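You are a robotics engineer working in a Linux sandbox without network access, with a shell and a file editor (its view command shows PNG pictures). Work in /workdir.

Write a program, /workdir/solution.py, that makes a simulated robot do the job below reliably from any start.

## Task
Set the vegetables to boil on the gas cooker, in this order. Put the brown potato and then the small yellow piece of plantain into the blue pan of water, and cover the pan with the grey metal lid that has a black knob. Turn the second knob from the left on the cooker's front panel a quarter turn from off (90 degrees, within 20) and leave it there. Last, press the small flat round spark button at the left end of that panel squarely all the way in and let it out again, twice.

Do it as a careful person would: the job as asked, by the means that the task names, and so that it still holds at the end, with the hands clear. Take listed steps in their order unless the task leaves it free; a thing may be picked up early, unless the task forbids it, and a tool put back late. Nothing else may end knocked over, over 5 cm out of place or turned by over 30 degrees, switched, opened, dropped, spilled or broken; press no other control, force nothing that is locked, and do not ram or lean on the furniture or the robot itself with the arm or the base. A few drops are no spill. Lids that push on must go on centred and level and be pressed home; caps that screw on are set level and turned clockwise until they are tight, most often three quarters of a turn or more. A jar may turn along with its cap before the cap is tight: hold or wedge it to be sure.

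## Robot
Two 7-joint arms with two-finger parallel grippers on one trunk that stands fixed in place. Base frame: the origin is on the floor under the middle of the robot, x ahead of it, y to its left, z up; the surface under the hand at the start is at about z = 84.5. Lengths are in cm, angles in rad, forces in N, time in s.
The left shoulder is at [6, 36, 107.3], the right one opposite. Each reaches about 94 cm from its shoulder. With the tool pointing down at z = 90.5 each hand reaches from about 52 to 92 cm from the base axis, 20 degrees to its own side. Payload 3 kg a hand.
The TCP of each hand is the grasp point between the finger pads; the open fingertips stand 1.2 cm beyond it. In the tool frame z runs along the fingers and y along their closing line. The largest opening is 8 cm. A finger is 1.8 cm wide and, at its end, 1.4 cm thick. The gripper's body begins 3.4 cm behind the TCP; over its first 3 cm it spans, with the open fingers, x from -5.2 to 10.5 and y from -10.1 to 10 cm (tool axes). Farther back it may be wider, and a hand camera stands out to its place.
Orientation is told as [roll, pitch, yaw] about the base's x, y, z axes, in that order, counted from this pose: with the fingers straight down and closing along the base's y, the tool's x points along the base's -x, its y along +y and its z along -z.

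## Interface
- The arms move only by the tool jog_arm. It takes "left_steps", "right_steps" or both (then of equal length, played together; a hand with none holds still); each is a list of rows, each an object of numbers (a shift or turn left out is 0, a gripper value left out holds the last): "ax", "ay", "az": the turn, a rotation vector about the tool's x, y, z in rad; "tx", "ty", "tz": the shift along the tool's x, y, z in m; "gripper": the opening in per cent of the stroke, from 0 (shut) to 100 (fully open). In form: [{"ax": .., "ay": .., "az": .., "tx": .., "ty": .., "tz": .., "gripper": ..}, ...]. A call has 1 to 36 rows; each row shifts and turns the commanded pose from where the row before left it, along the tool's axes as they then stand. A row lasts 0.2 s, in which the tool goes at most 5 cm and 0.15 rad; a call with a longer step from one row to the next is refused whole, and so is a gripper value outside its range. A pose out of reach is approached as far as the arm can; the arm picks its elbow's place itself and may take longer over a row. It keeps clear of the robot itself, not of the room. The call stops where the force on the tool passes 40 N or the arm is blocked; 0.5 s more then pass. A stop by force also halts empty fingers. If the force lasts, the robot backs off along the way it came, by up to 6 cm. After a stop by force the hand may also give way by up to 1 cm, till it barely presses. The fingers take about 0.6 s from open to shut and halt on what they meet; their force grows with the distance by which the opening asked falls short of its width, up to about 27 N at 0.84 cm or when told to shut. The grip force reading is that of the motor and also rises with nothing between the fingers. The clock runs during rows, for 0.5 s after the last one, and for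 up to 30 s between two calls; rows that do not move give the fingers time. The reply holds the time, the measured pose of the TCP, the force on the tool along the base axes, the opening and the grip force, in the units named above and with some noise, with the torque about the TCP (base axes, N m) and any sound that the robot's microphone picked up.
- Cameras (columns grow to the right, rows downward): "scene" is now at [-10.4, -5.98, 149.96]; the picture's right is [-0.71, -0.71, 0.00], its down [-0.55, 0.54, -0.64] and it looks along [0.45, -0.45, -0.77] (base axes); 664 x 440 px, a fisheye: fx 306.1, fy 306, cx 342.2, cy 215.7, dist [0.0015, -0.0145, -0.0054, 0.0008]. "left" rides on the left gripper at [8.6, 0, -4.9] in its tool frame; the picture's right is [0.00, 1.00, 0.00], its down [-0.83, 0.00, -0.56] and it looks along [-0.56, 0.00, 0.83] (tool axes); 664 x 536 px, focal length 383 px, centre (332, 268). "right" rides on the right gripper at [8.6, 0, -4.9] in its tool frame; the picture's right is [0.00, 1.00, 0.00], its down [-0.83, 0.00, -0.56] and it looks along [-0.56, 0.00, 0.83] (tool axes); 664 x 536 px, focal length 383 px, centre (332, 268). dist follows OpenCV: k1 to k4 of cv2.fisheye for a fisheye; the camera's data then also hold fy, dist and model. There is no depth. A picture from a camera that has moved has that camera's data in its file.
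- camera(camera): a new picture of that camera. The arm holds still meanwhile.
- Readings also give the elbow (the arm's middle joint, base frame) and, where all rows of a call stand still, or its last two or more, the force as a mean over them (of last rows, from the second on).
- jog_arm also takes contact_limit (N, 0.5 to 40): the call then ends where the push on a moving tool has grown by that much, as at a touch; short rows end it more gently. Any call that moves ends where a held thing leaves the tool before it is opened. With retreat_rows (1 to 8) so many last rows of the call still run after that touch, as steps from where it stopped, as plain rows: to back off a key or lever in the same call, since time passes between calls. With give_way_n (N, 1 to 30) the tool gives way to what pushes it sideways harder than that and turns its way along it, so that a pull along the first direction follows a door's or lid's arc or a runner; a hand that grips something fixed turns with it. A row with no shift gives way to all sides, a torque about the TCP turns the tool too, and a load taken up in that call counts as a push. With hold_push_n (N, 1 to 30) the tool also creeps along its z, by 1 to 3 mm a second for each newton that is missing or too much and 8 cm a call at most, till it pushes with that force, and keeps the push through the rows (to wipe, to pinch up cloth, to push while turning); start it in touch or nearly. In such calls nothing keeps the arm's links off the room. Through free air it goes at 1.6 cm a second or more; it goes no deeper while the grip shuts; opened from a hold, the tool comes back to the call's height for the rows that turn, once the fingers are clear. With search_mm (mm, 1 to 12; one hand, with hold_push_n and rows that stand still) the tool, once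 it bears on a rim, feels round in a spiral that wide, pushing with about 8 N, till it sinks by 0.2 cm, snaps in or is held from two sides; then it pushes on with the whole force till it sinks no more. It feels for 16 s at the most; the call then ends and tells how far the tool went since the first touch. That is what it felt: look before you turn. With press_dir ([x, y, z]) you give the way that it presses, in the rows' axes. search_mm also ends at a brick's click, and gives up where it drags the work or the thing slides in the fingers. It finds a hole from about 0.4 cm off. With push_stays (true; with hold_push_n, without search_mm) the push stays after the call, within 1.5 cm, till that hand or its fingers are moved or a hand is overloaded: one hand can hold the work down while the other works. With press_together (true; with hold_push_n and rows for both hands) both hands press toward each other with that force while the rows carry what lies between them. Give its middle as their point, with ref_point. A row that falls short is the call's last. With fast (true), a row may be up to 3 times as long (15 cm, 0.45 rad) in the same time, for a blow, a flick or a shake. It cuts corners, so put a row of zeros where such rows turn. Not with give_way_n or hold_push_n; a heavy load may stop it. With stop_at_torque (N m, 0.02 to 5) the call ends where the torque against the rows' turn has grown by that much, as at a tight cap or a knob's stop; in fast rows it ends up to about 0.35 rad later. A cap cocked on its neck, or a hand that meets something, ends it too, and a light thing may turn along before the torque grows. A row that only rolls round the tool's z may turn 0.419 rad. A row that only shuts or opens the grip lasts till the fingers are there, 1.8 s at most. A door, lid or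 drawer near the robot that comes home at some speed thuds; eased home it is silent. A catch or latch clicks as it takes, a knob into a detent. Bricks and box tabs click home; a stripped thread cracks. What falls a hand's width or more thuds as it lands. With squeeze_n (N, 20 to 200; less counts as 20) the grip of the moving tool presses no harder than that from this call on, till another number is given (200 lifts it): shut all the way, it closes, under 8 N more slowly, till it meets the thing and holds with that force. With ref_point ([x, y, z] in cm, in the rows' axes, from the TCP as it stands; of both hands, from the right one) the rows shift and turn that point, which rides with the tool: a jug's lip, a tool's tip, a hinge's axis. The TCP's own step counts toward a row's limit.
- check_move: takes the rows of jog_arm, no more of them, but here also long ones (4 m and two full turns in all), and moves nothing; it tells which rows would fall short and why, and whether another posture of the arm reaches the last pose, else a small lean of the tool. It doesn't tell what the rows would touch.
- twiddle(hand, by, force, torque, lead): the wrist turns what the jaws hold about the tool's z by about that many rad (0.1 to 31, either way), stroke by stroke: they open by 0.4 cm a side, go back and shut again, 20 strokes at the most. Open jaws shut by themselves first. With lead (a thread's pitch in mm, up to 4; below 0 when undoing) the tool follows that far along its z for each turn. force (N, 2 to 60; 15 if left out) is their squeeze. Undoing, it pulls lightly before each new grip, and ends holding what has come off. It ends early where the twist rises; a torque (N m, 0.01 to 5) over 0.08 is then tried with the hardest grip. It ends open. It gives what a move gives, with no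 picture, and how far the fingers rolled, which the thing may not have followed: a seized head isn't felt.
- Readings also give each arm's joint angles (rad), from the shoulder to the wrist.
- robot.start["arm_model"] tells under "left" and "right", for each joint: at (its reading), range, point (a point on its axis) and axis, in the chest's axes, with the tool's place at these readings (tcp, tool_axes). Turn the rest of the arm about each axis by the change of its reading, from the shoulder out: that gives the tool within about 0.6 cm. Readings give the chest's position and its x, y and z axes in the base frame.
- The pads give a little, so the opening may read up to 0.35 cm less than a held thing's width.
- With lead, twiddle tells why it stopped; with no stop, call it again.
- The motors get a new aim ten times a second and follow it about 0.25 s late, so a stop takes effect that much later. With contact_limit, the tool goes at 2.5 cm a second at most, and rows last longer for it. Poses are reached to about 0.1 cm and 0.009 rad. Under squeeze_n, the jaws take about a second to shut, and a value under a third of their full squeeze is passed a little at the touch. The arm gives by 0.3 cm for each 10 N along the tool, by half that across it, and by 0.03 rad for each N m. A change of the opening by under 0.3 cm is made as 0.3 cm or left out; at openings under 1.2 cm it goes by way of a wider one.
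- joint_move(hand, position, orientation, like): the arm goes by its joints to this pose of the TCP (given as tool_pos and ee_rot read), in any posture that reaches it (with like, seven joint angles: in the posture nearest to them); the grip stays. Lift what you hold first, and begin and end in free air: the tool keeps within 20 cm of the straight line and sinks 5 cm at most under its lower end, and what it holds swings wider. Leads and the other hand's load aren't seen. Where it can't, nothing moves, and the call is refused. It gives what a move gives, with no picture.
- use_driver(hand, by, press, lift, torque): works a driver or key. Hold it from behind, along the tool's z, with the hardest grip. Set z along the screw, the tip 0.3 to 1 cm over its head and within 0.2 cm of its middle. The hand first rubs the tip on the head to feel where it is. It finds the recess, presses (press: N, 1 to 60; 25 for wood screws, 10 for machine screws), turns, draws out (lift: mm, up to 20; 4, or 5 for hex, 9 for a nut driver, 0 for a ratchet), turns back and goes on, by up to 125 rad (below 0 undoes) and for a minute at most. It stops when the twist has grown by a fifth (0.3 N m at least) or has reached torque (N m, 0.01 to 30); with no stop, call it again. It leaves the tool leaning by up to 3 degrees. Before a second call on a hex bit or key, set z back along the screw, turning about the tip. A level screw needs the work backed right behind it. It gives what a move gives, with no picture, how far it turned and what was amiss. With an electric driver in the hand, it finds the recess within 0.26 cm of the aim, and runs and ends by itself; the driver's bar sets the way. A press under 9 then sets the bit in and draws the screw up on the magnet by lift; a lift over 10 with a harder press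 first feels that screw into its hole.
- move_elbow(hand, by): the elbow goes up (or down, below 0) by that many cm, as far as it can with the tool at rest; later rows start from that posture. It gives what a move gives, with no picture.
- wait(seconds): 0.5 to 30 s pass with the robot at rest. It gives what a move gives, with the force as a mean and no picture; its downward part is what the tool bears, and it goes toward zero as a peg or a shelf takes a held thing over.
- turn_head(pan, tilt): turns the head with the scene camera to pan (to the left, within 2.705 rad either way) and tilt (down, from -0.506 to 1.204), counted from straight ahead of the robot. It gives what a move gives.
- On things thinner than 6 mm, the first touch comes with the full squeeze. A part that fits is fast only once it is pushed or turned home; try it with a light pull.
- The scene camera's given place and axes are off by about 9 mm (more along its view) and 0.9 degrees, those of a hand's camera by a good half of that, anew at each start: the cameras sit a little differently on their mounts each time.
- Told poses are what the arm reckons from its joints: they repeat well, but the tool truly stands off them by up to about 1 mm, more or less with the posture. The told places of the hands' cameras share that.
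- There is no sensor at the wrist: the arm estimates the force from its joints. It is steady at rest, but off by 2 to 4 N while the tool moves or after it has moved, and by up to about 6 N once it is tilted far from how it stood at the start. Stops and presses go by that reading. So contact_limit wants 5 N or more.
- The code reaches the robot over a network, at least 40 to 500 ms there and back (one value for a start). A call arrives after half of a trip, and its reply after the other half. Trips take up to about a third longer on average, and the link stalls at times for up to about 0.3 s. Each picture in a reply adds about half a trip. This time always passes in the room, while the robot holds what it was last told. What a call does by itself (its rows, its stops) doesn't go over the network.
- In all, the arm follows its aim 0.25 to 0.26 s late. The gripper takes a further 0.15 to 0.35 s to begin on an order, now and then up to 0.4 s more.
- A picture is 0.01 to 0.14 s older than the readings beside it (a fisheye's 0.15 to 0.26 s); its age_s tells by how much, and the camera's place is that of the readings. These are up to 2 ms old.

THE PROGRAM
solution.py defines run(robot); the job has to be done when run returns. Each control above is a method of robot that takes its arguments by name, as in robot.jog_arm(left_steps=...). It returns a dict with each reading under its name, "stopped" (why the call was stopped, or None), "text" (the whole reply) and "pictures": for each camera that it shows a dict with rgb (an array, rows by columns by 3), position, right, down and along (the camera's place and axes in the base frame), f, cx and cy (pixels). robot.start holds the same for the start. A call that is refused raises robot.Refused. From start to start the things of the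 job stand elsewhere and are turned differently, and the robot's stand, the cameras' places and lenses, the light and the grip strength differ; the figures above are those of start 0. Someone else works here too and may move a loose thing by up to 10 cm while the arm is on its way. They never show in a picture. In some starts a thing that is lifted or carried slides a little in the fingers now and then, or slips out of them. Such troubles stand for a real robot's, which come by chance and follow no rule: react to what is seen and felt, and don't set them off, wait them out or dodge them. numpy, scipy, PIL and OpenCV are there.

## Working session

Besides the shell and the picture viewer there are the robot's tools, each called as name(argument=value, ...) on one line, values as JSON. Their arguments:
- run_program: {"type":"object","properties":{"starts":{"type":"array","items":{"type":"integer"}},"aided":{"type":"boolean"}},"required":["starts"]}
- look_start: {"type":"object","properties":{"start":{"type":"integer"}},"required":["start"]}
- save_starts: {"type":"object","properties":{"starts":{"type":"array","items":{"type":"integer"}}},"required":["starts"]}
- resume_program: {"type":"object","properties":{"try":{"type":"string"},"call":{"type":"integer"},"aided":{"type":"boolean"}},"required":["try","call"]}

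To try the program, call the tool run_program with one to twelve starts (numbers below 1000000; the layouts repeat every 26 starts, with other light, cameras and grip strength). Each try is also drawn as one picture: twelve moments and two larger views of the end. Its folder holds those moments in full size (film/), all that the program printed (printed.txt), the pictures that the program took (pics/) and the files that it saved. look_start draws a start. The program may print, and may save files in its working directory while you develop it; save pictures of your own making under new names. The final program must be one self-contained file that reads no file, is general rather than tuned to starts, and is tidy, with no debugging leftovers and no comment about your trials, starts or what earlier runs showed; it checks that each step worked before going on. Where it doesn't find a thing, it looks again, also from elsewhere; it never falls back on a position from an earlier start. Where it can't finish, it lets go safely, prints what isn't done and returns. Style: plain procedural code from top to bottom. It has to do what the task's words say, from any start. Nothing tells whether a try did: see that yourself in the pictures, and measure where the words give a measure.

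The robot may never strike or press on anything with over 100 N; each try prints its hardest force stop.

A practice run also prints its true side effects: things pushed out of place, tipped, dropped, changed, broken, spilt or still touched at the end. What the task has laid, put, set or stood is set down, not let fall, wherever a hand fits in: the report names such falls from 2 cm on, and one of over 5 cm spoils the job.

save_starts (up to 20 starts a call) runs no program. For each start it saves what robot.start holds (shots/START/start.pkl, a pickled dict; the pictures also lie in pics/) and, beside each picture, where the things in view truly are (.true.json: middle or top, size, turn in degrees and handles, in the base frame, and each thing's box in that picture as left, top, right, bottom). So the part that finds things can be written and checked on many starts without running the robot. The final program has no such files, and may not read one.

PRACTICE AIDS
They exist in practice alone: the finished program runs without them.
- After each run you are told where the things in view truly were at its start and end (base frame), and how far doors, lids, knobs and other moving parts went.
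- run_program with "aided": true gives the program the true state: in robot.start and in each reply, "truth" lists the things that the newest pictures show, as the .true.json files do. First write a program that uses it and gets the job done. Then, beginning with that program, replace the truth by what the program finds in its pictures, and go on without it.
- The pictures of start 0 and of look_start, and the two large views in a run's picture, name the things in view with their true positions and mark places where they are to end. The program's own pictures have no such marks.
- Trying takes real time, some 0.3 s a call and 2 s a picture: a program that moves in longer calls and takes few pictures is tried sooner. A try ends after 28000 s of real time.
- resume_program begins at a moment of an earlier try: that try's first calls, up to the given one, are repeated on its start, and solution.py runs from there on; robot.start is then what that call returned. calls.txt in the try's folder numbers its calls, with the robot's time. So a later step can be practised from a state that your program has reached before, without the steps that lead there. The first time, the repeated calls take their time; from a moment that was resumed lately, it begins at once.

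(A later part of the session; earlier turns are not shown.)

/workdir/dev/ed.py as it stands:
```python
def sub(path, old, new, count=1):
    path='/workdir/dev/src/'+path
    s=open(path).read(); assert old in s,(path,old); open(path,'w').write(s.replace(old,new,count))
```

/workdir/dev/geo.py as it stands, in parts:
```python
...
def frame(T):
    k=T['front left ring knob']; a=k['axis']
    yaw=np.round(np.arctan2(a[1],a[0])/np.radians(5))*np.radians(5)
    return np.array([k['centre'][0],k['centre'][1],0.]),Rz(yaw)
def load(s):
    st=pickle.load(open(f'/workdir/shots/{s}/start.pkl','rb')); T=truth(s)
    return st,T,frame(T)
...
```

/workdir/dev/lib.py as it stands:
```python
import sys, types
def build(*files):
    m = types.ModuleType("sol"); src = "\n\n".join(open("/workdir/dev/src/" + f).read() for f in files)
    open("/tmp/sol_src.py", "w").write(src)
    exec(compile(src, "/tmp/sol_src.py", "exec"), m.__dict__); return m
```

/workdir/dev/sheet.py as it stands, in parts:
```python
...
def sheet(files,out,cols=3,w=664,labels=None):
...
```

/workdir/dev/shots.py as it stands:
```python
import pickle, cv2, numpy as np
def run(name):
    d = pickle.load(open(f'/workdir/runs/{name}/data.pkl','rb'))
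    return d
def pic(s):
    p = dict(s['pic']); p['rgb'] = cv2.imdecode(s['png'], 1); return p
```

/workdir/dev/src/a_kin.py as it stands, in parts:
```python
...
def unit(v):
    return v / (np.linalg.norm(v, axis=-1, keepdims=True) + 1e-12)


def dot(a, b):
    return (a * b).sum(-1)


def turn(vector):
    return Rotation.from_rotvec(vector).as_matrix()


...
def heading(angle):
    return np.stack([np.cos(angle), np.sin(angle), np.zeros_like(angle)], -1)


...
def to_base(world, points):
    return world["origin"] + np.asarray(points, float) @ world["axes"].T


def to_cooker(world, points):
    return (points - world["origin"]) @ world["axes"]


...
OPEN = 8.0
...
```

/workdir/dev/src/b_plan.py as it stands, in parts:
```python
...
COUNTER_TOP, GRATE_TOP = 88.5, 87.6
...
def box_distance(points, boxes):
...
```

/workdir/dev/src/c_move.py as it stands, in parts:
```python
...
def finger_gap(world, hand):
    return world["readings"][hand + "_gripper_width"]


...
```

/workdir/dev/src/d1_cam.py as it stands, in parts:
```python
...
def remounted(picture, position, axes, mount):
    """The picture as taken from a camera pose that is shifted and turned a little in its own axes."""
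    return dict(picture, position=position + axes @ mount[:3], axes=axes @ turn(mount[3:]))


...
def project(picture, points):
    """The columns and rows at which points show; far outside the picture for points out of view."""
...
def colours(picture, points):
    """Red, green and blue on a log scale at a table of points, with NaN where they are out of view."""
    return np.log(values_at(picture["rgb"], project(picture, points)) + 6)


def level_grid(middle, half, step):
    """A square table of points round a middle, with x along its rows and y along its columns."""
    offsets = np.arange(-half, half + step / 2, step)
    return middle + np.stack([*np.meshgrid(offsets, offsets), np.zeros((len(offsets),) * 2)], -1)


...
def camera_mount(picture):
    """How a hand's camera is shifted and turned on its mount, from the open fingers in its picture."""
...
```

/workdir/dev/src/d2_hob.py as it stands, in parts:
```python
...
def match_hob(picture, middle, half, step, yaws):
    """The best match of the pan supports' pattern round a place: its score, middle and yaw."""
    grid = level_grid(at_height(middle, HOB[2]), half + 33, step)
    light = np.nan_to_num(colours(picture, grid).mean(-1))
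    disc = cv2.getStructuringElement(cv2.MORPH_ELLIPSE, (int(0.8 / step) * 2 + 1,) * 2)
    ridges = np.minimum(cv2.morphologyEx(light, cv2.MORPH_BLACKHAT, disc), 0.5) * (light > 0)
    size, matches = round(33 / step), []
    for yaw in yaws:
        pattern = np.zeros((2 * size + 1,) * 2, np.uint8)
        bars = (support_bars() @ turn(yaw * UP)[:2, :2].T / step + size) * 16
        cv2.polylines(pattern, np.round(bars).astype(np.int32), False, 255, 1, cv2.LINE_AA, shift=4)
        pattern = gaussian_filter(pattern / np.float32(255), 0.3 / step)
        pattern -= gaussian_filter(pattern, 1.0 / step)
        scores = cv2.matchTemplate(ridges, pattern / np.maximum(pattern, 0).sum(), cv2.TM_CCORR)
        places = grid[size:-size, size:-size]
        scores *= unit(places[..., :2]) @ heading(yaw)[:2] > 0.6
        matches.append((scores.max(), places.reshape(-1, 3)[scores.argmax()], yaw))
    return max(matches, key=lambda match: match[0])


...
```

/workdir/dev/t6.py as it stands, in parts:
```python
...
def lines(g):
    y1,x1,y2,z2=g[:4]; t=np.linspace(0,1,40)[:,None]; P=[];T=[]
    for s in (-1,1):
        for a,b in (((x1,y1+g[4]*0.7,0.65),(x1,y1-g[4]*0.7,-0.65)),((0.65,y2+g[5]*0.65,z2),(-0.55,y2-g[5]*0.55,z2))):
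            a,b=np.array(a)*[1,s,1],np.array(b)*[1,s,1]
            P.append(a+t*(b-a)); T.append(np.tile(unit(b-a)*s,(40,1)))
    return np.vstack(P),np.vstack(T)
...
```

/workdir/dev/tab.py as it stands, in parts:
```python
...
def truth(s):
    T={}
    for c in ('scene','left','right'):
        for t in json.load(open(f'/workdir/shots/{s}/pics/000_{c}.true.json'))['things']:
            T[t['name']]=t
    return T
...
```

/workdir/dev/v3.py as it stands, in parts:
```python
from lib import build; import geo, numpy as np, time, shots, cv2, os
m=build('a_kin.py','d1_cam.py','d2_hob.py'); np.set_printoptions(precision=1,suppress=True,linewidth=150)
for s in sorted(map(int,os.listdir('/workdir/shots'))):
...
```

```bash
cd /workdir/dev; cat > data.py <<'E'
import shots, geo, numpy as np, os, glob, pickle
FULL = {"potato": "potato", "plantain": "fried plantain piece", "pan": "milk pan", "lid": "pot lid"}
def runs(pattern='*'):
    return sorted(os.path.basename(os.path.dirname(f)) for f in glob.glob(f'/workdir/runs/{pattern}/data.pkl'))
def mounts(m,name,d):
    f=f'/workdir/runs/{name}/mounts.pkl'
    if os.path.exists(f): return pickle.load(open(f,'rb'))
    out={h:np.median([m.camera_mount(d['start']['pictures'][h])]+[m.camera_mount(shots.pic(s)) for s in d['shots'] if s['hand']==h and s['r'][h+'_gripper_width']>7.95][:5],axis=0) for h in m.HANDS}
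    pickle.dump(out,open(f,'wb')); return out
def place(m,p,mount):
    return m.remounted(p,np.array(p['position']),np.stack([p['right'],p['down'],p['along']],1),mount)
def each(m,pattern='0[12][02]_*',want=lambda s:True):
    for name in runs(pattern):
        d=shots.run(name); M=mounts(m,name,d); o,R=geo.load(int(name.split('start')[1])%26)[2]
        for i,s in enumerate(d['shots']):
            if s['hand']=='scene' or not want(s): continue
            yield f"{name[:3]}/{name[9:]}/{i}", s, place(m,shots.pic(s),M[s['hand']]), {t['name']:t for t in s['truth'] or []}, dict(origin=o,axes=R,things={})
def starts(m,hands=('right','left')):
    for n in sorted(map(int,os.listdir('/workdir/shots'))):
        st=pickle.load(open(f'/workdir/shots/{n}/start.pkl','rb')); o,R=geo.load(n%26)[2]; T=geo.truth(n)
        f=f'/workdir/shots/{n}/mounts.pkl'
        if not os.path.exists(f): pickle.dump({h:m.camera_mount(st['pictures'][h]) for h in m.HANDS},open(f,'wb'))
        M=pickle.load(open(f,'rb'))
        for h in hands: yield f"s{n}{h[0]}", None, place(m,st['pictures'][h],M[h]), T, dict(origin=o,axes=R,things={})
E
cat > v5.py <<'E'
from lib import build; import data, numpy as np, cv2, itertools
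m=build('a_kin.py','d1_cam.py'); np.set_printoptions(precision=2,suppress=True,linewidth=170)
rows={k:[] for k in ('potato','plantain','granite','potato-g','plantain-g','floor','potato in pan','plantain in pan','finger')}
def feat(p,c,r):
    L=m.colours(p,m.level_grid(c,r,0.1)).reshape(-1,3)
    if not np.isfinite(L).all(): return None
    return np.array([np.median(L[:,0]-L[:,2]),np.median(L[:,1]-L[:,2]),np.median(L[:,0]-L[:,1]),np.median(L.mean(1)),L.mean(1).std()])
for tag,s,p,T,w in itertools.chain(data.each(m,want=lambda s:'holds' not in s['tag'] and 'lower' not in s['tag']),data.starts(m)):
    G=m.colours(p,m.to_base(w,np.stack([*np.meshgrid(np.arange(2,40,.2),np.arange(28,44,.2)),np.full((80,190),88.5)],-1))).reshape(-1,3); G=G[np.isfinite(G).all(1)]
    g=np.array([np.median(G[:,0]-G[:,2]),np.median(G[:,1]-G[:,2]),np.median(G[:,0]-G[:,1]),np.median(G.mean(1)),G.mean(1).std()]) if len(G)>4000 else None
    if g is not None: rows['granite'].append(g)
    for n in ('potato','plantain'):
        t=T.get(data.FULL[n])
        if not t: continue
        c=np.array(t['centre']); uv=m.project(p,c)
        if uv[1]>350: continue
        f=feat(p,c,1.4 if n=='potato' else 0.9)
        if f is None: continue
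        if m.to_cooker(w,c)[1]<20:
            if s and 'view_pan' in s['tag']: rows[n+' in pan'].append(f)
            continue
        rows[n].append(f)
        if g is not None: rows[n+'-g'].append(f-g)
print('R/B G/B R/G light sd')
for k,v in rows.items():
    if v: print(k,len(v),*[np.percentile(v,q,axis=0) for q in (0,5,50,95,100)])
E
python v5.py
```

```text
R/B G/B R/G light sd
potato 80 [0.31 0.15 0.15 3.72 0.06] [0.41 0.21 0.2  3.89 0.08] [0.87 0.4  0.49 4.33 0.24] [1.11 0.54 0.59 5.28 0.48] [1.17 0.6  0.63 5.38 0.55]
plantain 101 [1.24 0.87 0.26 3.63 0.13] [1.36 0.98 0.33 3.99 0.15] [1.66 1.22 0.45 4.47 0.2 ] [1.89 1.36 0.58 4.75 0.41] [2.1  1.52 0.61 4.81 0.57]
granite 264 [-0.01 -0.01  0.    3.78  0.08] [0.08 0.05 0.05 4.04 0.3 ] [0.46 0.21 0.25 4.43 0.42] [0.6  0.29 0.31 4.89 0.57] [0.66 0.32 0.38 5.18 0.89]
potato-g 80 [-0.09 -0.03 -0.06 -0.69 -0.45] [-0.03 -0.   -0.04 -0.49 -0.42] [ 0.39  0.18  0.22  0.14 -0.22] [0.58 0.31 0.3  0.74 0.02] [0.67 0.37 0.3  0.78 0.12]
plantain-g 100 [ 0.76  0.63  0.06 -0.8  -0.39] [ 0.92  0.78  0.08 -0.32 -0.31] [ 1.17  0.99  0.21  0.04 -0.2 ] [ 1.4   1.11  0.28  0.23 -0.02] [1.58 1.25 0.34 0.28 0.09]
potato in pan 24 [-1.59 -0.88 -0.7   3.68  0.07] [-1.52 -0.87 -0.68  3.7   0.07] [0.92 0.43 0.5  4.05 0.18] [1.15 0.55 0.61 4.37 0.37] [1.17 0.56 0.62 4.4  0.47]
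plantain in pan 14 [-1.81 -1.07 -0.76  3.1   0.04] [-1.74 -0.99 -0.75  3.19  0.05] [1.71 1.19 0.49 3.78 0.17] [1.89 1.35 0.62 4.12 0.38] [1.89 1.35 0.68 4.22 0.47]
```

```bash
cd /workdir/dev; cat > v6.py <<'E'
from lib import build; import data, numpy as np, cv2, itertools; from sheet import sheet
m=build('a_kin.py','d1_cam.py'); out=[]
for tag,s,p,T,w in itertools.chain(data.each(m,want=lambda s:'holds' not in s['tag'] and 'lower' not in s['tag']),data.starts(m)):
    t=T.get('potato')
    if not t: continue
    c=np.array(t['centre']); uv=m.project(p,c)
    if uv[1]>350 or m.to_cooker(w,c)[1]<20: continue
    L=m.colours(p,m.level_grid(c,1.4,0.1))
    if not np.isfinite(L).all(): continue
    im=np.nan_to_num(np.exp(m.colours(p,m.level_grid(c,8,0.08)))-6).clip(0,255).astype(np.uint8)[...,::-1]
    out.append((np.median(L[...,0]-L[...,2]),tag,im))
out.sort(key=lambda o:o[0]); out=out[:24]+out[24::4][:12]
sheet([o[2] for o in out],'/workdir/view/a.png',9,200,['%s %.2f'%(o[1],o[0]) for o in out])
E
python v6.py
```

```text
(no output)
```

View /workdir/view/a.png

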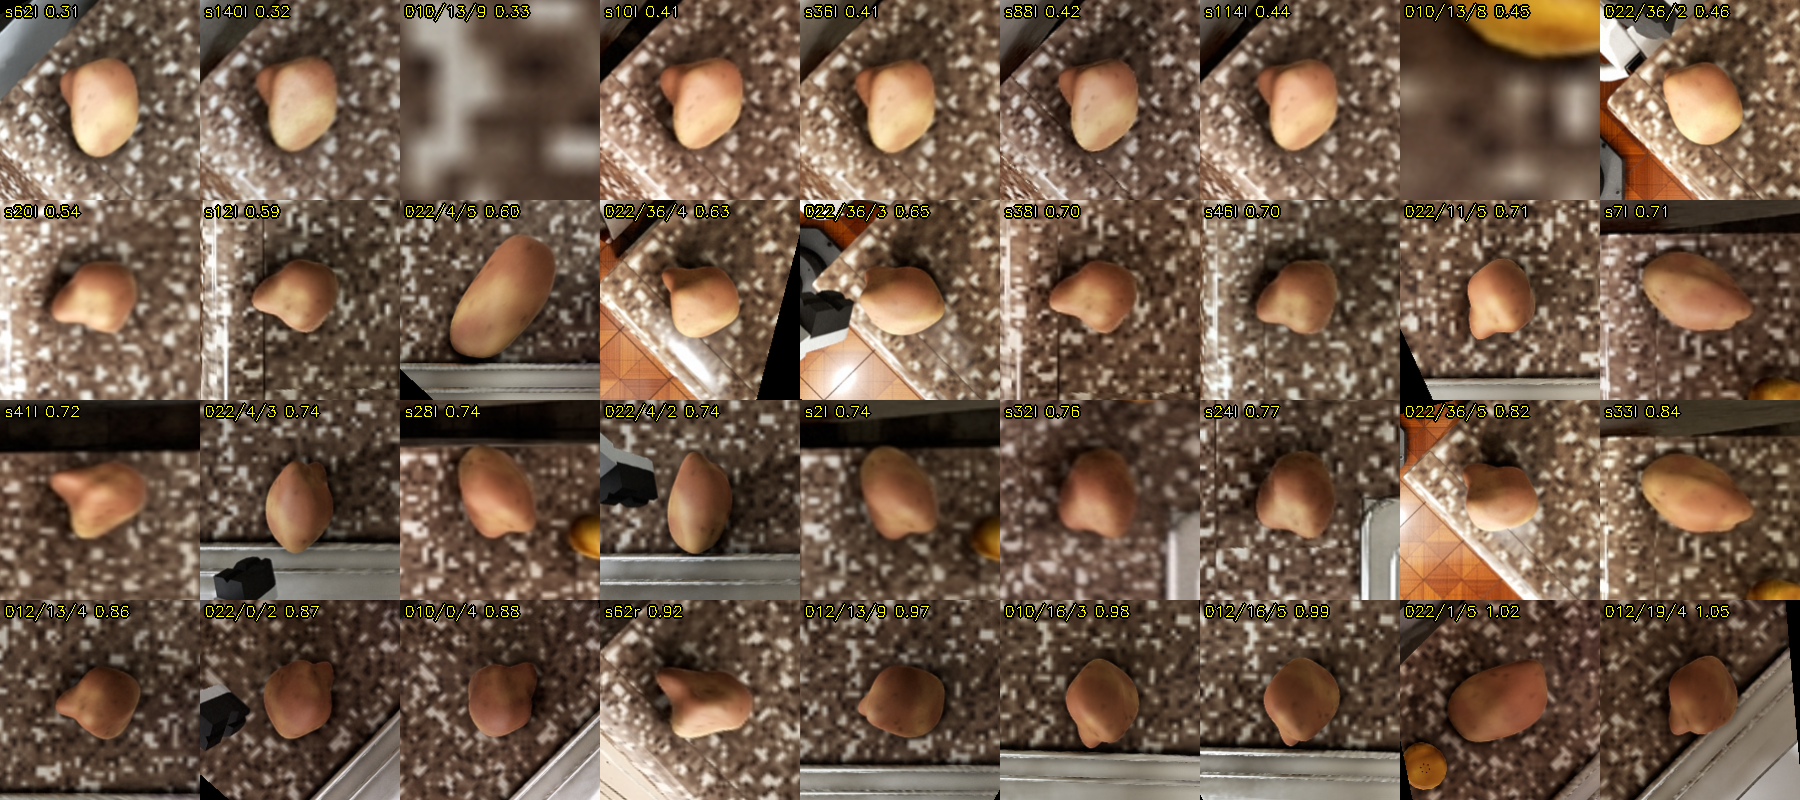

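```bash
cd /workdir/dev; cat > v7.py <<'E'
from lib import build; import data, numpy as np, cv2, itertools; from sheet import sheet
from scipy.ndimage import gaussian_filter as gf
m=build('a_kin.py','d1_cam.py'); out=[]
want={'s62l','s140l','022/36/2','022/36/3','s20l','022/4/2','s41l','s32l','012/13/4','022/0/2','022/1/4','012/19/4'}
for tag,s,p,T,w in itertools.chain(data.each(m,want=lambda s:'inspect' in s['tag']),data.starts(m)):
    if tag not in want: continue
    c=np.array(T['potato']['centre'])
    x=np.nan_to_num(np.exp(m.colours(p,m.level_grid(c,8,0.08)))-6); L=np.log((x+6)/(270-x))
    W=L[...,0]-L[...,2]; I=L.mean(-1); tex=np.sqrt(gf((gf(I,1)-gf(I,3))**2,3))
    g=lambda a,lo,hi: cv2.applyColorMap(((a-lo)/(hi-lo)*255).clip(0,255).astype(np.uint8),cv2.COLORMAP_TURBO)
    out+= [x.clip(0,255).astype(np.uint8)[...,::-1], g(gf(W,1),0,1.6), g(tex,0,0.2)]
sheet(out,'/workdir/view/a.png',9,200)
E
python v7.py
```

```text
(no output)
```

View /workdir/view/a.png

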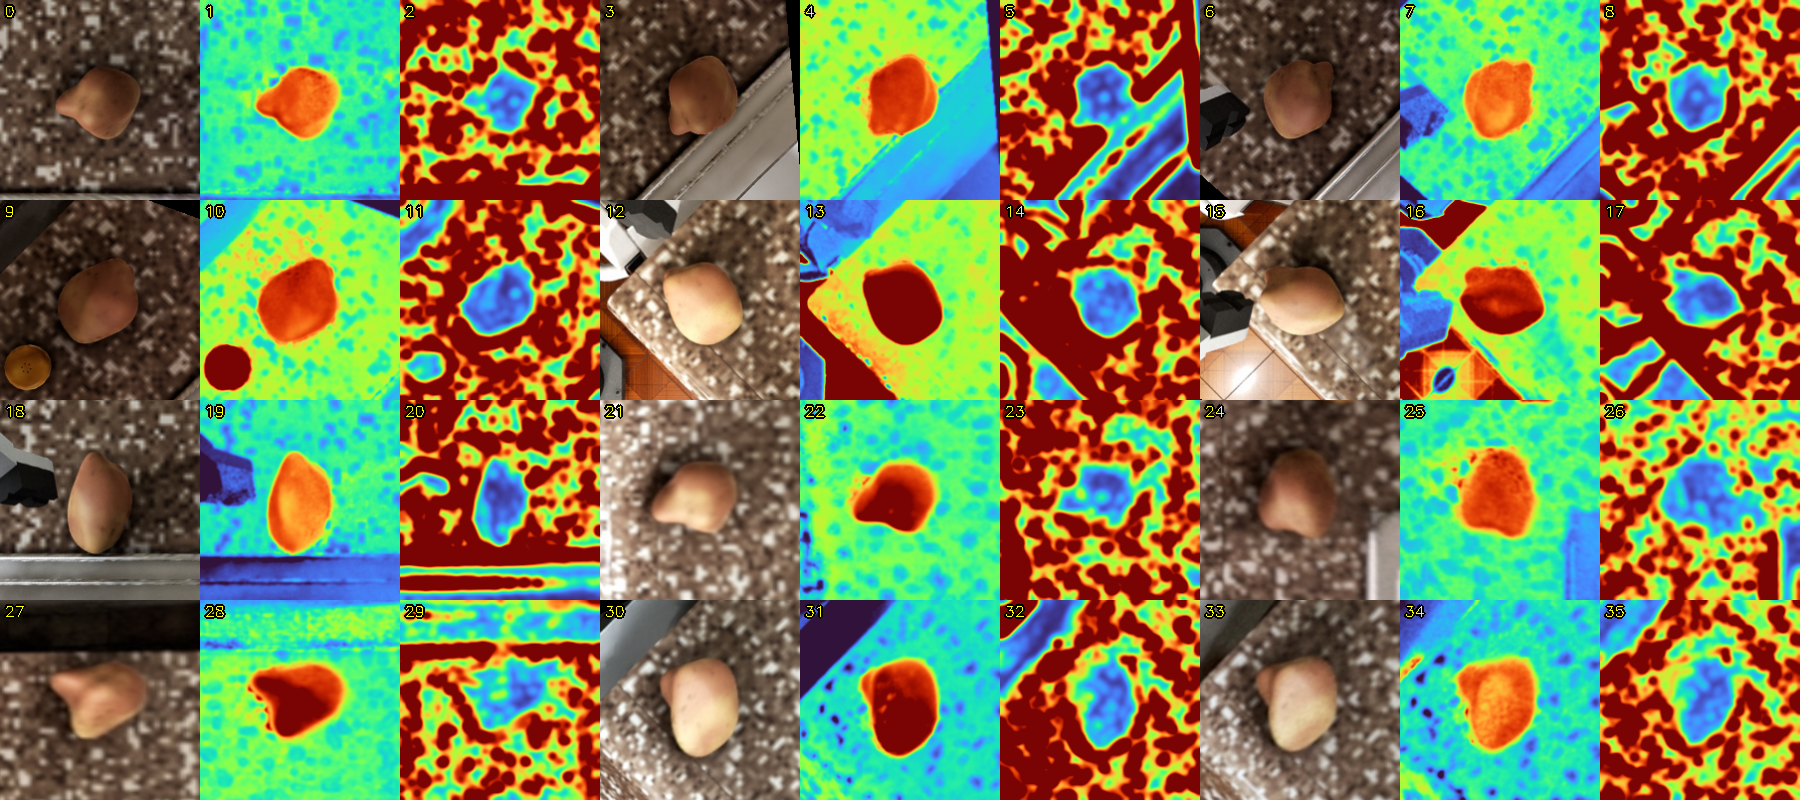

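```bash
cd /workdir/dev; cat > src/d1_cam.py <<'E'
# ---------------------------------------------------------------- the hands' cameras

CAMERA_PLACE = np.array([8.6, 0.0, -4.9])     # in the tool's frame, as are its right, down and along
CAMERA_AXES = np.array([(0.0, 1.0, 0.0), (-0.8269, 0.0, -0.5623), (-0.5623, 0.0, 0.8269)]).T
MOUNT_PLAY = np.array([0.3, 0.3, 0.6, 0.006, 0.006, 0.006])

# Two outer edges of an open finger's black tip, from end to end in the tool's frame.
FINGER_EDGES = np.array([((0.88, 4.98, 0.65), (0.88, 4.98, -0.65)), ((0.65, 4.78, -0.62), (-0.55, 4.78, -0.62))])


def remounted(picture, position, axes, mount):
    """The picture as taken from a camera pose that is shifted and turned a little in its own axes."""
    return dict(picture, position=position + axes @ mount[:3], axes=axes @ turn(mount[3:]))


def project(picture, points):
    """The columns and rows at which points show; far outside the picture for points behind the camera."""
    local = (points - picture["position"]) @ picture["axes"]
    slopes = np.where(local[..., 2:] > 1, local[..., :2] / np.maximum(local[..., 2:], 1), 50)
    return picture["f"] * slopes + [picture["cx"] - 0.5, picture["cy"] - 0.5]


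def sight_lines(picture, pixels):
    slopes = (pixels - np.array([picture["cx"] - 0.5, picture["cy"] - 0.5])) / picture["f"]
    return np.concatenate([slopes, np.ones_like(slopes[..., :1])], -1) @ picture["axes"].T


def on_level(picture, lines, z):
    """Where lines of sight meet a height; very far off for those that don't go down."""
    return picture["position"] + lines * (z - picture["position"][2]) / np.minimum(lines[..., 2:], -1e-3)


def level_grid(middle, half, step):
    """A square table of points round a middle, with x along its rows and y along its columns."""
    offsets = np.arange(-half, half + step / 2, step)
    return middle + np.stack([*np.meshgrid(offsets, offsets), np.zeros((len(offsets),) * 2)], -1)


def values_at(image, pixels):
    """An image's values at a table of columns and rows, with NaN outside it."""
    return cv2.remap(image, pixels.astype(np.float32), None, cv2.INTER_LINEAR, borderValue=(np.nan,) * 4)


def steepest_rise(profiles, offsets):
    """For each row of values: the offset at which it rises most steeply, and that slope."""
    slopes = gaussian_filter1d(np.nan_to_num(np.gradient(profiles, offsets, axis=1)), 2, axis=1)
    return offsets[slopes.argmax(1)], slopes.max(1)


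def camera_mount(picture):
    """How a hand's camera is shifted and turned on its mount, from the open fingers in its picture."""
    grey = gaussian_filter(picture["rgb"].mean(2, dtype=np.float32), 0.7)
    edges = np.array([np.linspace(*edge * [1, side, 1], 40)[::side] for side in (-1, 1) for edge in FINGER_EDGES])
    points, ahead = edges.reshape(-1, 3), np.gradient(edges, axis=1).reshape(-1, 3)

    def outline(mount, shifts=0.0):
        view = remounted(picture, CAMERA_PLACE, CAMERA_AXES, mount)
        pixels = project(view, points - shifts)
        return pixels, unit(project(view, points - shifts + ahead) - pixels)[..., ::-1] * [1, -1]

    shifts = np.array(list(itertools.product(*[np.arange(-1.2, 1.21, 0.1)] * 2, np.arange(-2.4, 2.41, 0.2))))
    pixels, normals = outline(np.zeros(6), (shifts @ CAMERA_AXES.T)[:, None])
    contrast = values_at(grey, pixels + 4 * normals) - values_at(grey, pixels - 4 * normals)
    mount = np.r_[shifts[np.nan_to_num(np.clip(contrast, -50, 80), nan=30).mean(1).argmax()], 0, 0, 0]
    for span in (8, 3):
        pixels, normals = outline(mount)
        offsets = np.arange(-span, span + 0.1, 0.2)
        found, slope = steepest_rise(values_at(grey, pixels[:, None] + offsets[:, None] * normals[:, None]), offsets)
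        seen = pixels + found[:, None] * normals
        mount = least_squares(lambda x: np.r_[dot(seen - outline(x)[0], normals)[slope > 10] / 0.4, x / MOUNT_PLAY],
                              mount, loss="soft_l1", x_scale=MOUNT_PLAY).x
    return mount


def develop(picture, mount):
    """Adds the camera's true pose to a picture, and its red, green and blue on a scale of ratios of light."""
    smooth = cv2.GaussianBlur(picture["rgb"].astype(np.float32), (0, 0), 0.8)
    tones = np.log((smooth + 6) / (280 - smooth))
    tones[385:, :185] = tones[385:, -185:] = np.nan           # the open fingers
    axes = np.stack([picture["right"], picture["down"], picture["along"]], 1)
    return remounted(dict(picture, tones=tones), np.array(picture["position"]), axes, mount)


def snap(world, hand):
    picture, mounts = world["robot"].camera(camera=hand)["pictures"][hand], world["mounts"][hand]
    if finger_gap(world, hand) > OPEN - 0.05 and len(mounts) < 7:
        mounts.append(camera_mount(picture))
    return develop(picture, np.median(mounts or [np.zeros(6)], axis=0))
E
python - <<'E'
import sys; sys.path.insert(0,'/workdir/dev')
from ed import sub
sub('d2_hob.py','''    light = np.nan_to_num(colours(picture, grid).mean(-1))
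''','''    light = values_at(picture["tones"].mean(2), project(picture, grid))
''')
sub('d2_hob.py','''np.minimum(cv2.morphologyEx(light, cv2.MORPH_BLACKHAT, disc), 0.5) * (light > 0)''','''np.minimum(cv2.morphologyEx(np.nan_to_num(light), cv2.MORPH_BLACKHAT, disc), 0.6) * np.isfinite(light)''')
s=open('/workdir/dev/data.py').read()
s=s.replace("    return m.remounted(p,np.array(p['position']),np.stack([p['right'],p['down'],p['along']],1),mount)","    return m.develop(p,mount)")
open('/workdir/dev/data.py','w').write(s)
E
cat > src/d3_things.py <<'E'
# ---------------------------------------------------------------- seeing the loose things

PAN_RADIUS, PAN_RIM, LID_KNOB_RISE = 6.85, 96.1, 4.1
WIDTH = {"potato": 5.6, "plantain": 3.7, "lid": 3.2}       # the lid is known by its knob

# The height of a thing's middle on a worktop, a radius within it, one beyond it and its least contrast in tint.
LOOKS = {"potato": (91.2, 1.6, 5.4, 0.2), "plantain": (89.9, 0.9, 3.1, 0.45), "lid": (91.6, 0.9, 2.5, 0.45)}
AROUND = heading(np.linspace(0, 2 * np.pi, 72, endpoint=False))


def tint(world, picture, name):
    """An image that is high where a picture has the colour of a thing; the orange floor is blanked."""
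    red, green, blue = np.moveaxis(picture["tones"], -1, 0)
    if name == "pan":
        return blue - red
    if name == "lid":
        return -(red + green + blue) / 3
    pixels = np.moveaxis(np.indices(red.shape)[::-1], 0, -1)
    u, v, _ = np.moveaxis(to_cooker(world, on_level(picture, sight_lines(picture, pixels), COUNTER_TOP)), -1, 0)
    worktop = (u > -1) & ((v < 19) | (v > 27))
    if name == "plantain":
        return np.minimum(green - blue, 0.75 * (red - blue)) * worktop
    return (red - blue) * (worktop & (green - (red + blue) / 2 < 0.25))


def view_grid(picture, z, step):
    """The points of a level table that show in a picture, with their columns and rows."""
    aim = on_level(picture, picture["axes"][:, 2], z)
    grid = level_grid(aim, min(1.1 * np.linalg.norm(aim - picture["position"]), 50), step)
    return grid, project(picture, grid)


def peaks(scores, grid, least):
    """The places of up to three separate peaks over a least score, highest first."""
    places, scores = [], np.nan_to_num(scores, nan=least)
    while scores.max() > least and len(places) < 3:
        places.append(grid.reshape(-1, 3)[scores.argmax()])
        scores = np.where(np.linalg.norm(grid - places[-1], axis=-1) < 6, least, scores)
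    return places


def glimpses(world, picture, name, z=None):
    """Places where a patch of a thing's colour and size stands out from all that is round it."""
    height, inner, outer, least = LOOKS[name]
    grid, pixels = view_grid(picture, z or height, 0.25)
    scale = picture["f"] / np.linalg.norm(grid - picture["position"], axis=-1, keepdims=True)
    image = cv2.GaussianBlur(tint(world, picture, name), (0, 0), 1.5)
    inside, outside = (np.array([values_at(image, pixels + radius * scale * way[:2]) for way in AROUND[::4]])
                       for radius in (inner, outer))
    contrasts = np.where(np.isnan(outside), least, np.minimum(inside - outside, 4 * least))
    scores = np.sort(contrasts, axis=0)[1:5].mean(0) + 0.1 * inside.min(0) - 0.1 * inside.max(0)
    return scores, grid
E
cat > v8.py <<'E'
from lib import build; import data, numpy as np, cv2, itertools, time, pickle; from sheet import sheet
m=build('a_kin.py','b_plan.py','d1_cam.py','d3_things.py'); np.set_printoptions(precision=2,suppress=True,linewidth=170)
R={n:[] for n in m.LOOKS}; t0=time.process_time(); k=0
for tag,s,p,T,w in itertools.chain(data.each(m,'022_*',want=lambda s:any(x in s['tag'] for x in('inspect','still','view_pan'))),itertools.islice(data.starts(m),0,60)):
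    for n in m.LOOKS:
        t=T.get(data.FULL[n]); c=np.array(t['centre'])+1.8*m.UP*(n=='lid') if t else np.array([0,0,m.LOOKS[n][0]])
        sc,g=m.glimpses(w,p,n,c[2]); k+=1; sc=np.nan_to_num(sc,nan=-9); d=np.linalg.norm(g-c,axis=-1)
        uv=m.project(p,c); vis=t and 60<uv[0]<604 and 60<uv[1]<(330 if abs(uv[0]-332)>90 else 476)
        R[n].append((tag,sc[d<2].max() if vis and (d<2).any() else np.nan, sc[d>6].max(), m.to_cooker(w,g[d>6][sc[d>6].argmax()])[:2]))
print((time.process_time()-t0)/k)
for n,r in R.items():
    print(n,'true',[(a,round(float(b),2)) for a,b,_,_ in sorted([x for x in r if np.isfinite(x[1])],key=lambda x:x[1])[:14]],np.nanmedian([x[1] for x in r]))
    print(n,'false',[(a,round(float(c),2),d.round().tolist()) for a,_,c,d in sorted(r,key=lambda x:-x[2])[:10]])
E
python v8.py
```

```text
0.07087994513932981
potato true [('022/1/21', -0.25), ('022/0/23', -0.18), ('022/19/23', -0.14), ('022/19/22', -0.13), ('022/4/29', -0.1), ('022/4/28', -0.1), ('022/19/21', -0.08), ('022/11/23', -0.08), ('022/4/27', -0.08), ('022/11/22', -0.05), ('022/36/28', -0.05), ('022/1/22', -0.05), ('022/11/21', -0.04), ('022/36/27', -0.04)] 0.626602053642273
potato false [('022/0/16', 0.77, [5.0, 15.0]), ('022/0/7', 0.77, [4.0, 15.0]), ('022/0/1', 0.75, [4.0, 14.0]), ('022/36/22', 0.75, [2.0, -1.0]), ('022/36/29', 0.75, [2.0, 15.0]), ('022/0/23', 0.74, [2.0, 4.0]), ('022/36/1', 0.74, [3.0, -1.0]), ('022/36/7', 0.69, [4.0, 14.0]), ('s26r', 0.68, [1.0, 14.0]), ('022/1/1', 0.68, [2.0, -2.0])]
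plantain true [('022/36/28', -0.06), ('022/0/21', -0.05), ('022/19/21', -0.05), ('022/11/23', -0.02), ('022/36/29', -0.02), ('022/36/27', -0.02), ('022/11/21', -0.02), ('022/0/22', -0.02), ('022/11/22', -0.02), ('022/19/22', -0.01), ('022/4/28', -0.01), ('022/19/23', -0.0), ('022/4/29', 0.0), ('022/4/27', 0.01)] 1.1484146118164062
plantain false [('022/0/22', 1.02, [1.0, -0.0]), ('022/36/29', 1.02, [0.0, -3.0]), ('022/11/23', 0.93, [1.0, -2.0]), ('022/4/29', 0.87, [0.0, -6.0]), ('022/0/21', 0.8, [3.0, -3.0]), ('022/19/23', 0.78, [0.0, -7.0]), ('022/0/1', 0.54, [2.0, -0.0]), ('022/19/21', 0.54, [3.0, 5.0]), ('022/1/23', 0.51, [1.0, -8.0]), ('022/36/1', 0.48, [2.0, -1.0])]
lid true [('s13r', 0.7), ('s26r', 1.02), ('s16r', 1.36), ('s28r', 1.62), ('s10r', 1.69), ('s21r', 1.69), ('s11r', 1.7), ('022/11/22', 1.72), ('022/4/28', 1.72), ('022/36/28', 1.72), ('s29r', 1.73), ('s20r', 1.73), ('s5r', 1.74), ('s18r', 1.74)] 1.7740460634231567
lid false [('s3r', 1.68, [-2.0, 0.0]), ('s25r', 1.67, [-2.0, 5.0]), ('s1r', 1.66, [-3.0, -2.0]), ('022/36/14', 1.65, [38.0, 56.0]), ('022/0/2', 1.64, [37.0, 57.0]), ('s18r', 1.63, [-4.0, 5.0]), ('s28r', 1.63, [-5.0, 4.0]), ('022/19/2', 1.62, [35.0, 59.0]), ('s6r', 1.61, [-3.0, 6.0]), ('s2r', 1.59, [-2.0, 3.0])]
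```

```bash
cd /workdir/dev; python - <<'E'
import sys; sys.path.insert(0,'/workdir/dev')
from ed import sub
sub('d3_things.py','''    pixels = np.moveaxis(np.indices(red.shape)[::-1], 0, -1)
    u, v, _ = np.moveaxis(to_cooker(world, on_level(picture, sight_lines(picture, pixels), COUNTER_TOP)), -1, 0)
    worktop = (u > -1) & ((v < 19) | (v > 27))
''','''    lines = sight_lines(picture, np.moveaxis(np.indices(red.shape)[::-1], 0, -1))
    counter, hob = (to_cooker(world, on_level(picture, lines, z)) for z in (COUNTER_TOP, 84))
    worktop = (counter[..., 0] > -1) & (counter[..., 1] > 27) | (hob[..., 0] > 3) & (np.abs(hob[..., 1] + 5) < 24)
''')
sub('d3_things.py','''    return scores, grid''','''    return np.where(box_distance(to_cooker(world, grid), WORKTOPS) < 0, scores, 0), grid''')
sub('d3_things.py','''AROUND =''','''WORKTOPS = np.array([(0, 55, -29, 55, 0, 110)])
AROUND =''')
s=open('v8.py').read().replace("vis=t and 60","vis=t and not (n!='lid' and 'cover' in (s or {}).get('tag','') and m.to_cooker(w,c)[1]<20) and 60")
open('v8.py','w').write(s)
E
python v8.py
```

```text
0.08265957255026454
potato true [('022/1/2', 0.37), ('022/4/2', 0.52), ('022/11/2', 0.53), ('022/0/4', 0.53), ('022/19/2', 0.54), ('022/1/4', 0.54), ('s0r', 0.55), ('s25l', 0.55), ('022/19/5', 0.58), ('022/19/3', 0.58), ('s5l', 0.6), ('022/19/4', 0.6), ('022/1/5', 0.6), ('s24l', 0.61)] 0.6725654602050781
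potato false [('022/36/15', 0.32, [54.0, 41.0]), ('s19r', 0.3, [55.0, 42.0]), ('s0r', 0.3, [55.0, 41.0]), ('s10r', 0.28, [54.0, 41.0]), ('022/19/3', 0.26, [55.0, 39.0]), ('s14r', 0.23, [10.0, 12.0]), ('s1r', 0.23, [10.0, 10.0]), ('022/11/9', 0.2, [8.0, 21.0]), ('s17r', 0.2, [9.0, 9.0]), ('022/1/22', 0.19, [9.0, 11.0])]
plantain true [('s0r', 0.87), ('022/1/16', 0.89), ('022/0/16', 0.91), ('022/36/22', 0.99), ('022/4/17', 1.01), ('s24l', 1.02), ('s1r', 1.05), ('022/19/10', 1.09), ('s15l', 1.09), ('s17l', 1.11), ('s10r', 1.11), ('s21l', 1.12), ('022/4/11', 1.13), ('s18l', 1.13)] 1.1879481077194214
plantain false [('s17r', 0.44, [32.0, 31.0]), ('022/19/5', 0.42, [51.0, 39.0]), ('022/4/3', 0.41, [51.0, 40.0]), ('022/4/2', 0.4, [51.0, 39.0]), ('s8l', 0.37, [20.0, -1.0]), ('022/36/15', 0.35, [42.0, 21.0]), ('s15l', 0.34, [21.0, 4.0]), ('s25l', 0.33, [21.0, -1.0]), ('s20l', 0.32, [4.0, 36.0]), ('022/36/11', 0.32, [19.0, 23.0])]
lid true [('s13r', 0.7), ('s26r', 1.02), ('s16r', 1.36), ('s28r', 1.62), ('s10r', 1.69), ('s21r', 1.69), ('s11r', 1.7), ('022/11/22', 1.72), ('022/4/28', 1.72), ('022/36/28', 1.72), ('s29r', 1.73), ('s20r', 1.73), ('s5r', 1.74), ('s18r', 1.74)] 1.7740460634231567
lid false [('s26r', 1.18, [4.0, 36.0]), ('022/36/4', 1.07, [11.0, 25.0]), ('s8l', 1.03, [24.0, 25.0]), ('s0r', 1.03, [4.0, 37.0]), ('s22l', 0.99, [24.0, 25.0]), ('022/11/19', 0.97, [18.0, -14.0]), ('s20l', 0.97, [24.0, 25.0]), ('022/36/9', 0.96, [50.0, 41.0]), ('s23r', 0.95, [21.0, -13.0]), ('s14r', 0.94, [21.0, -13.0])]
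```

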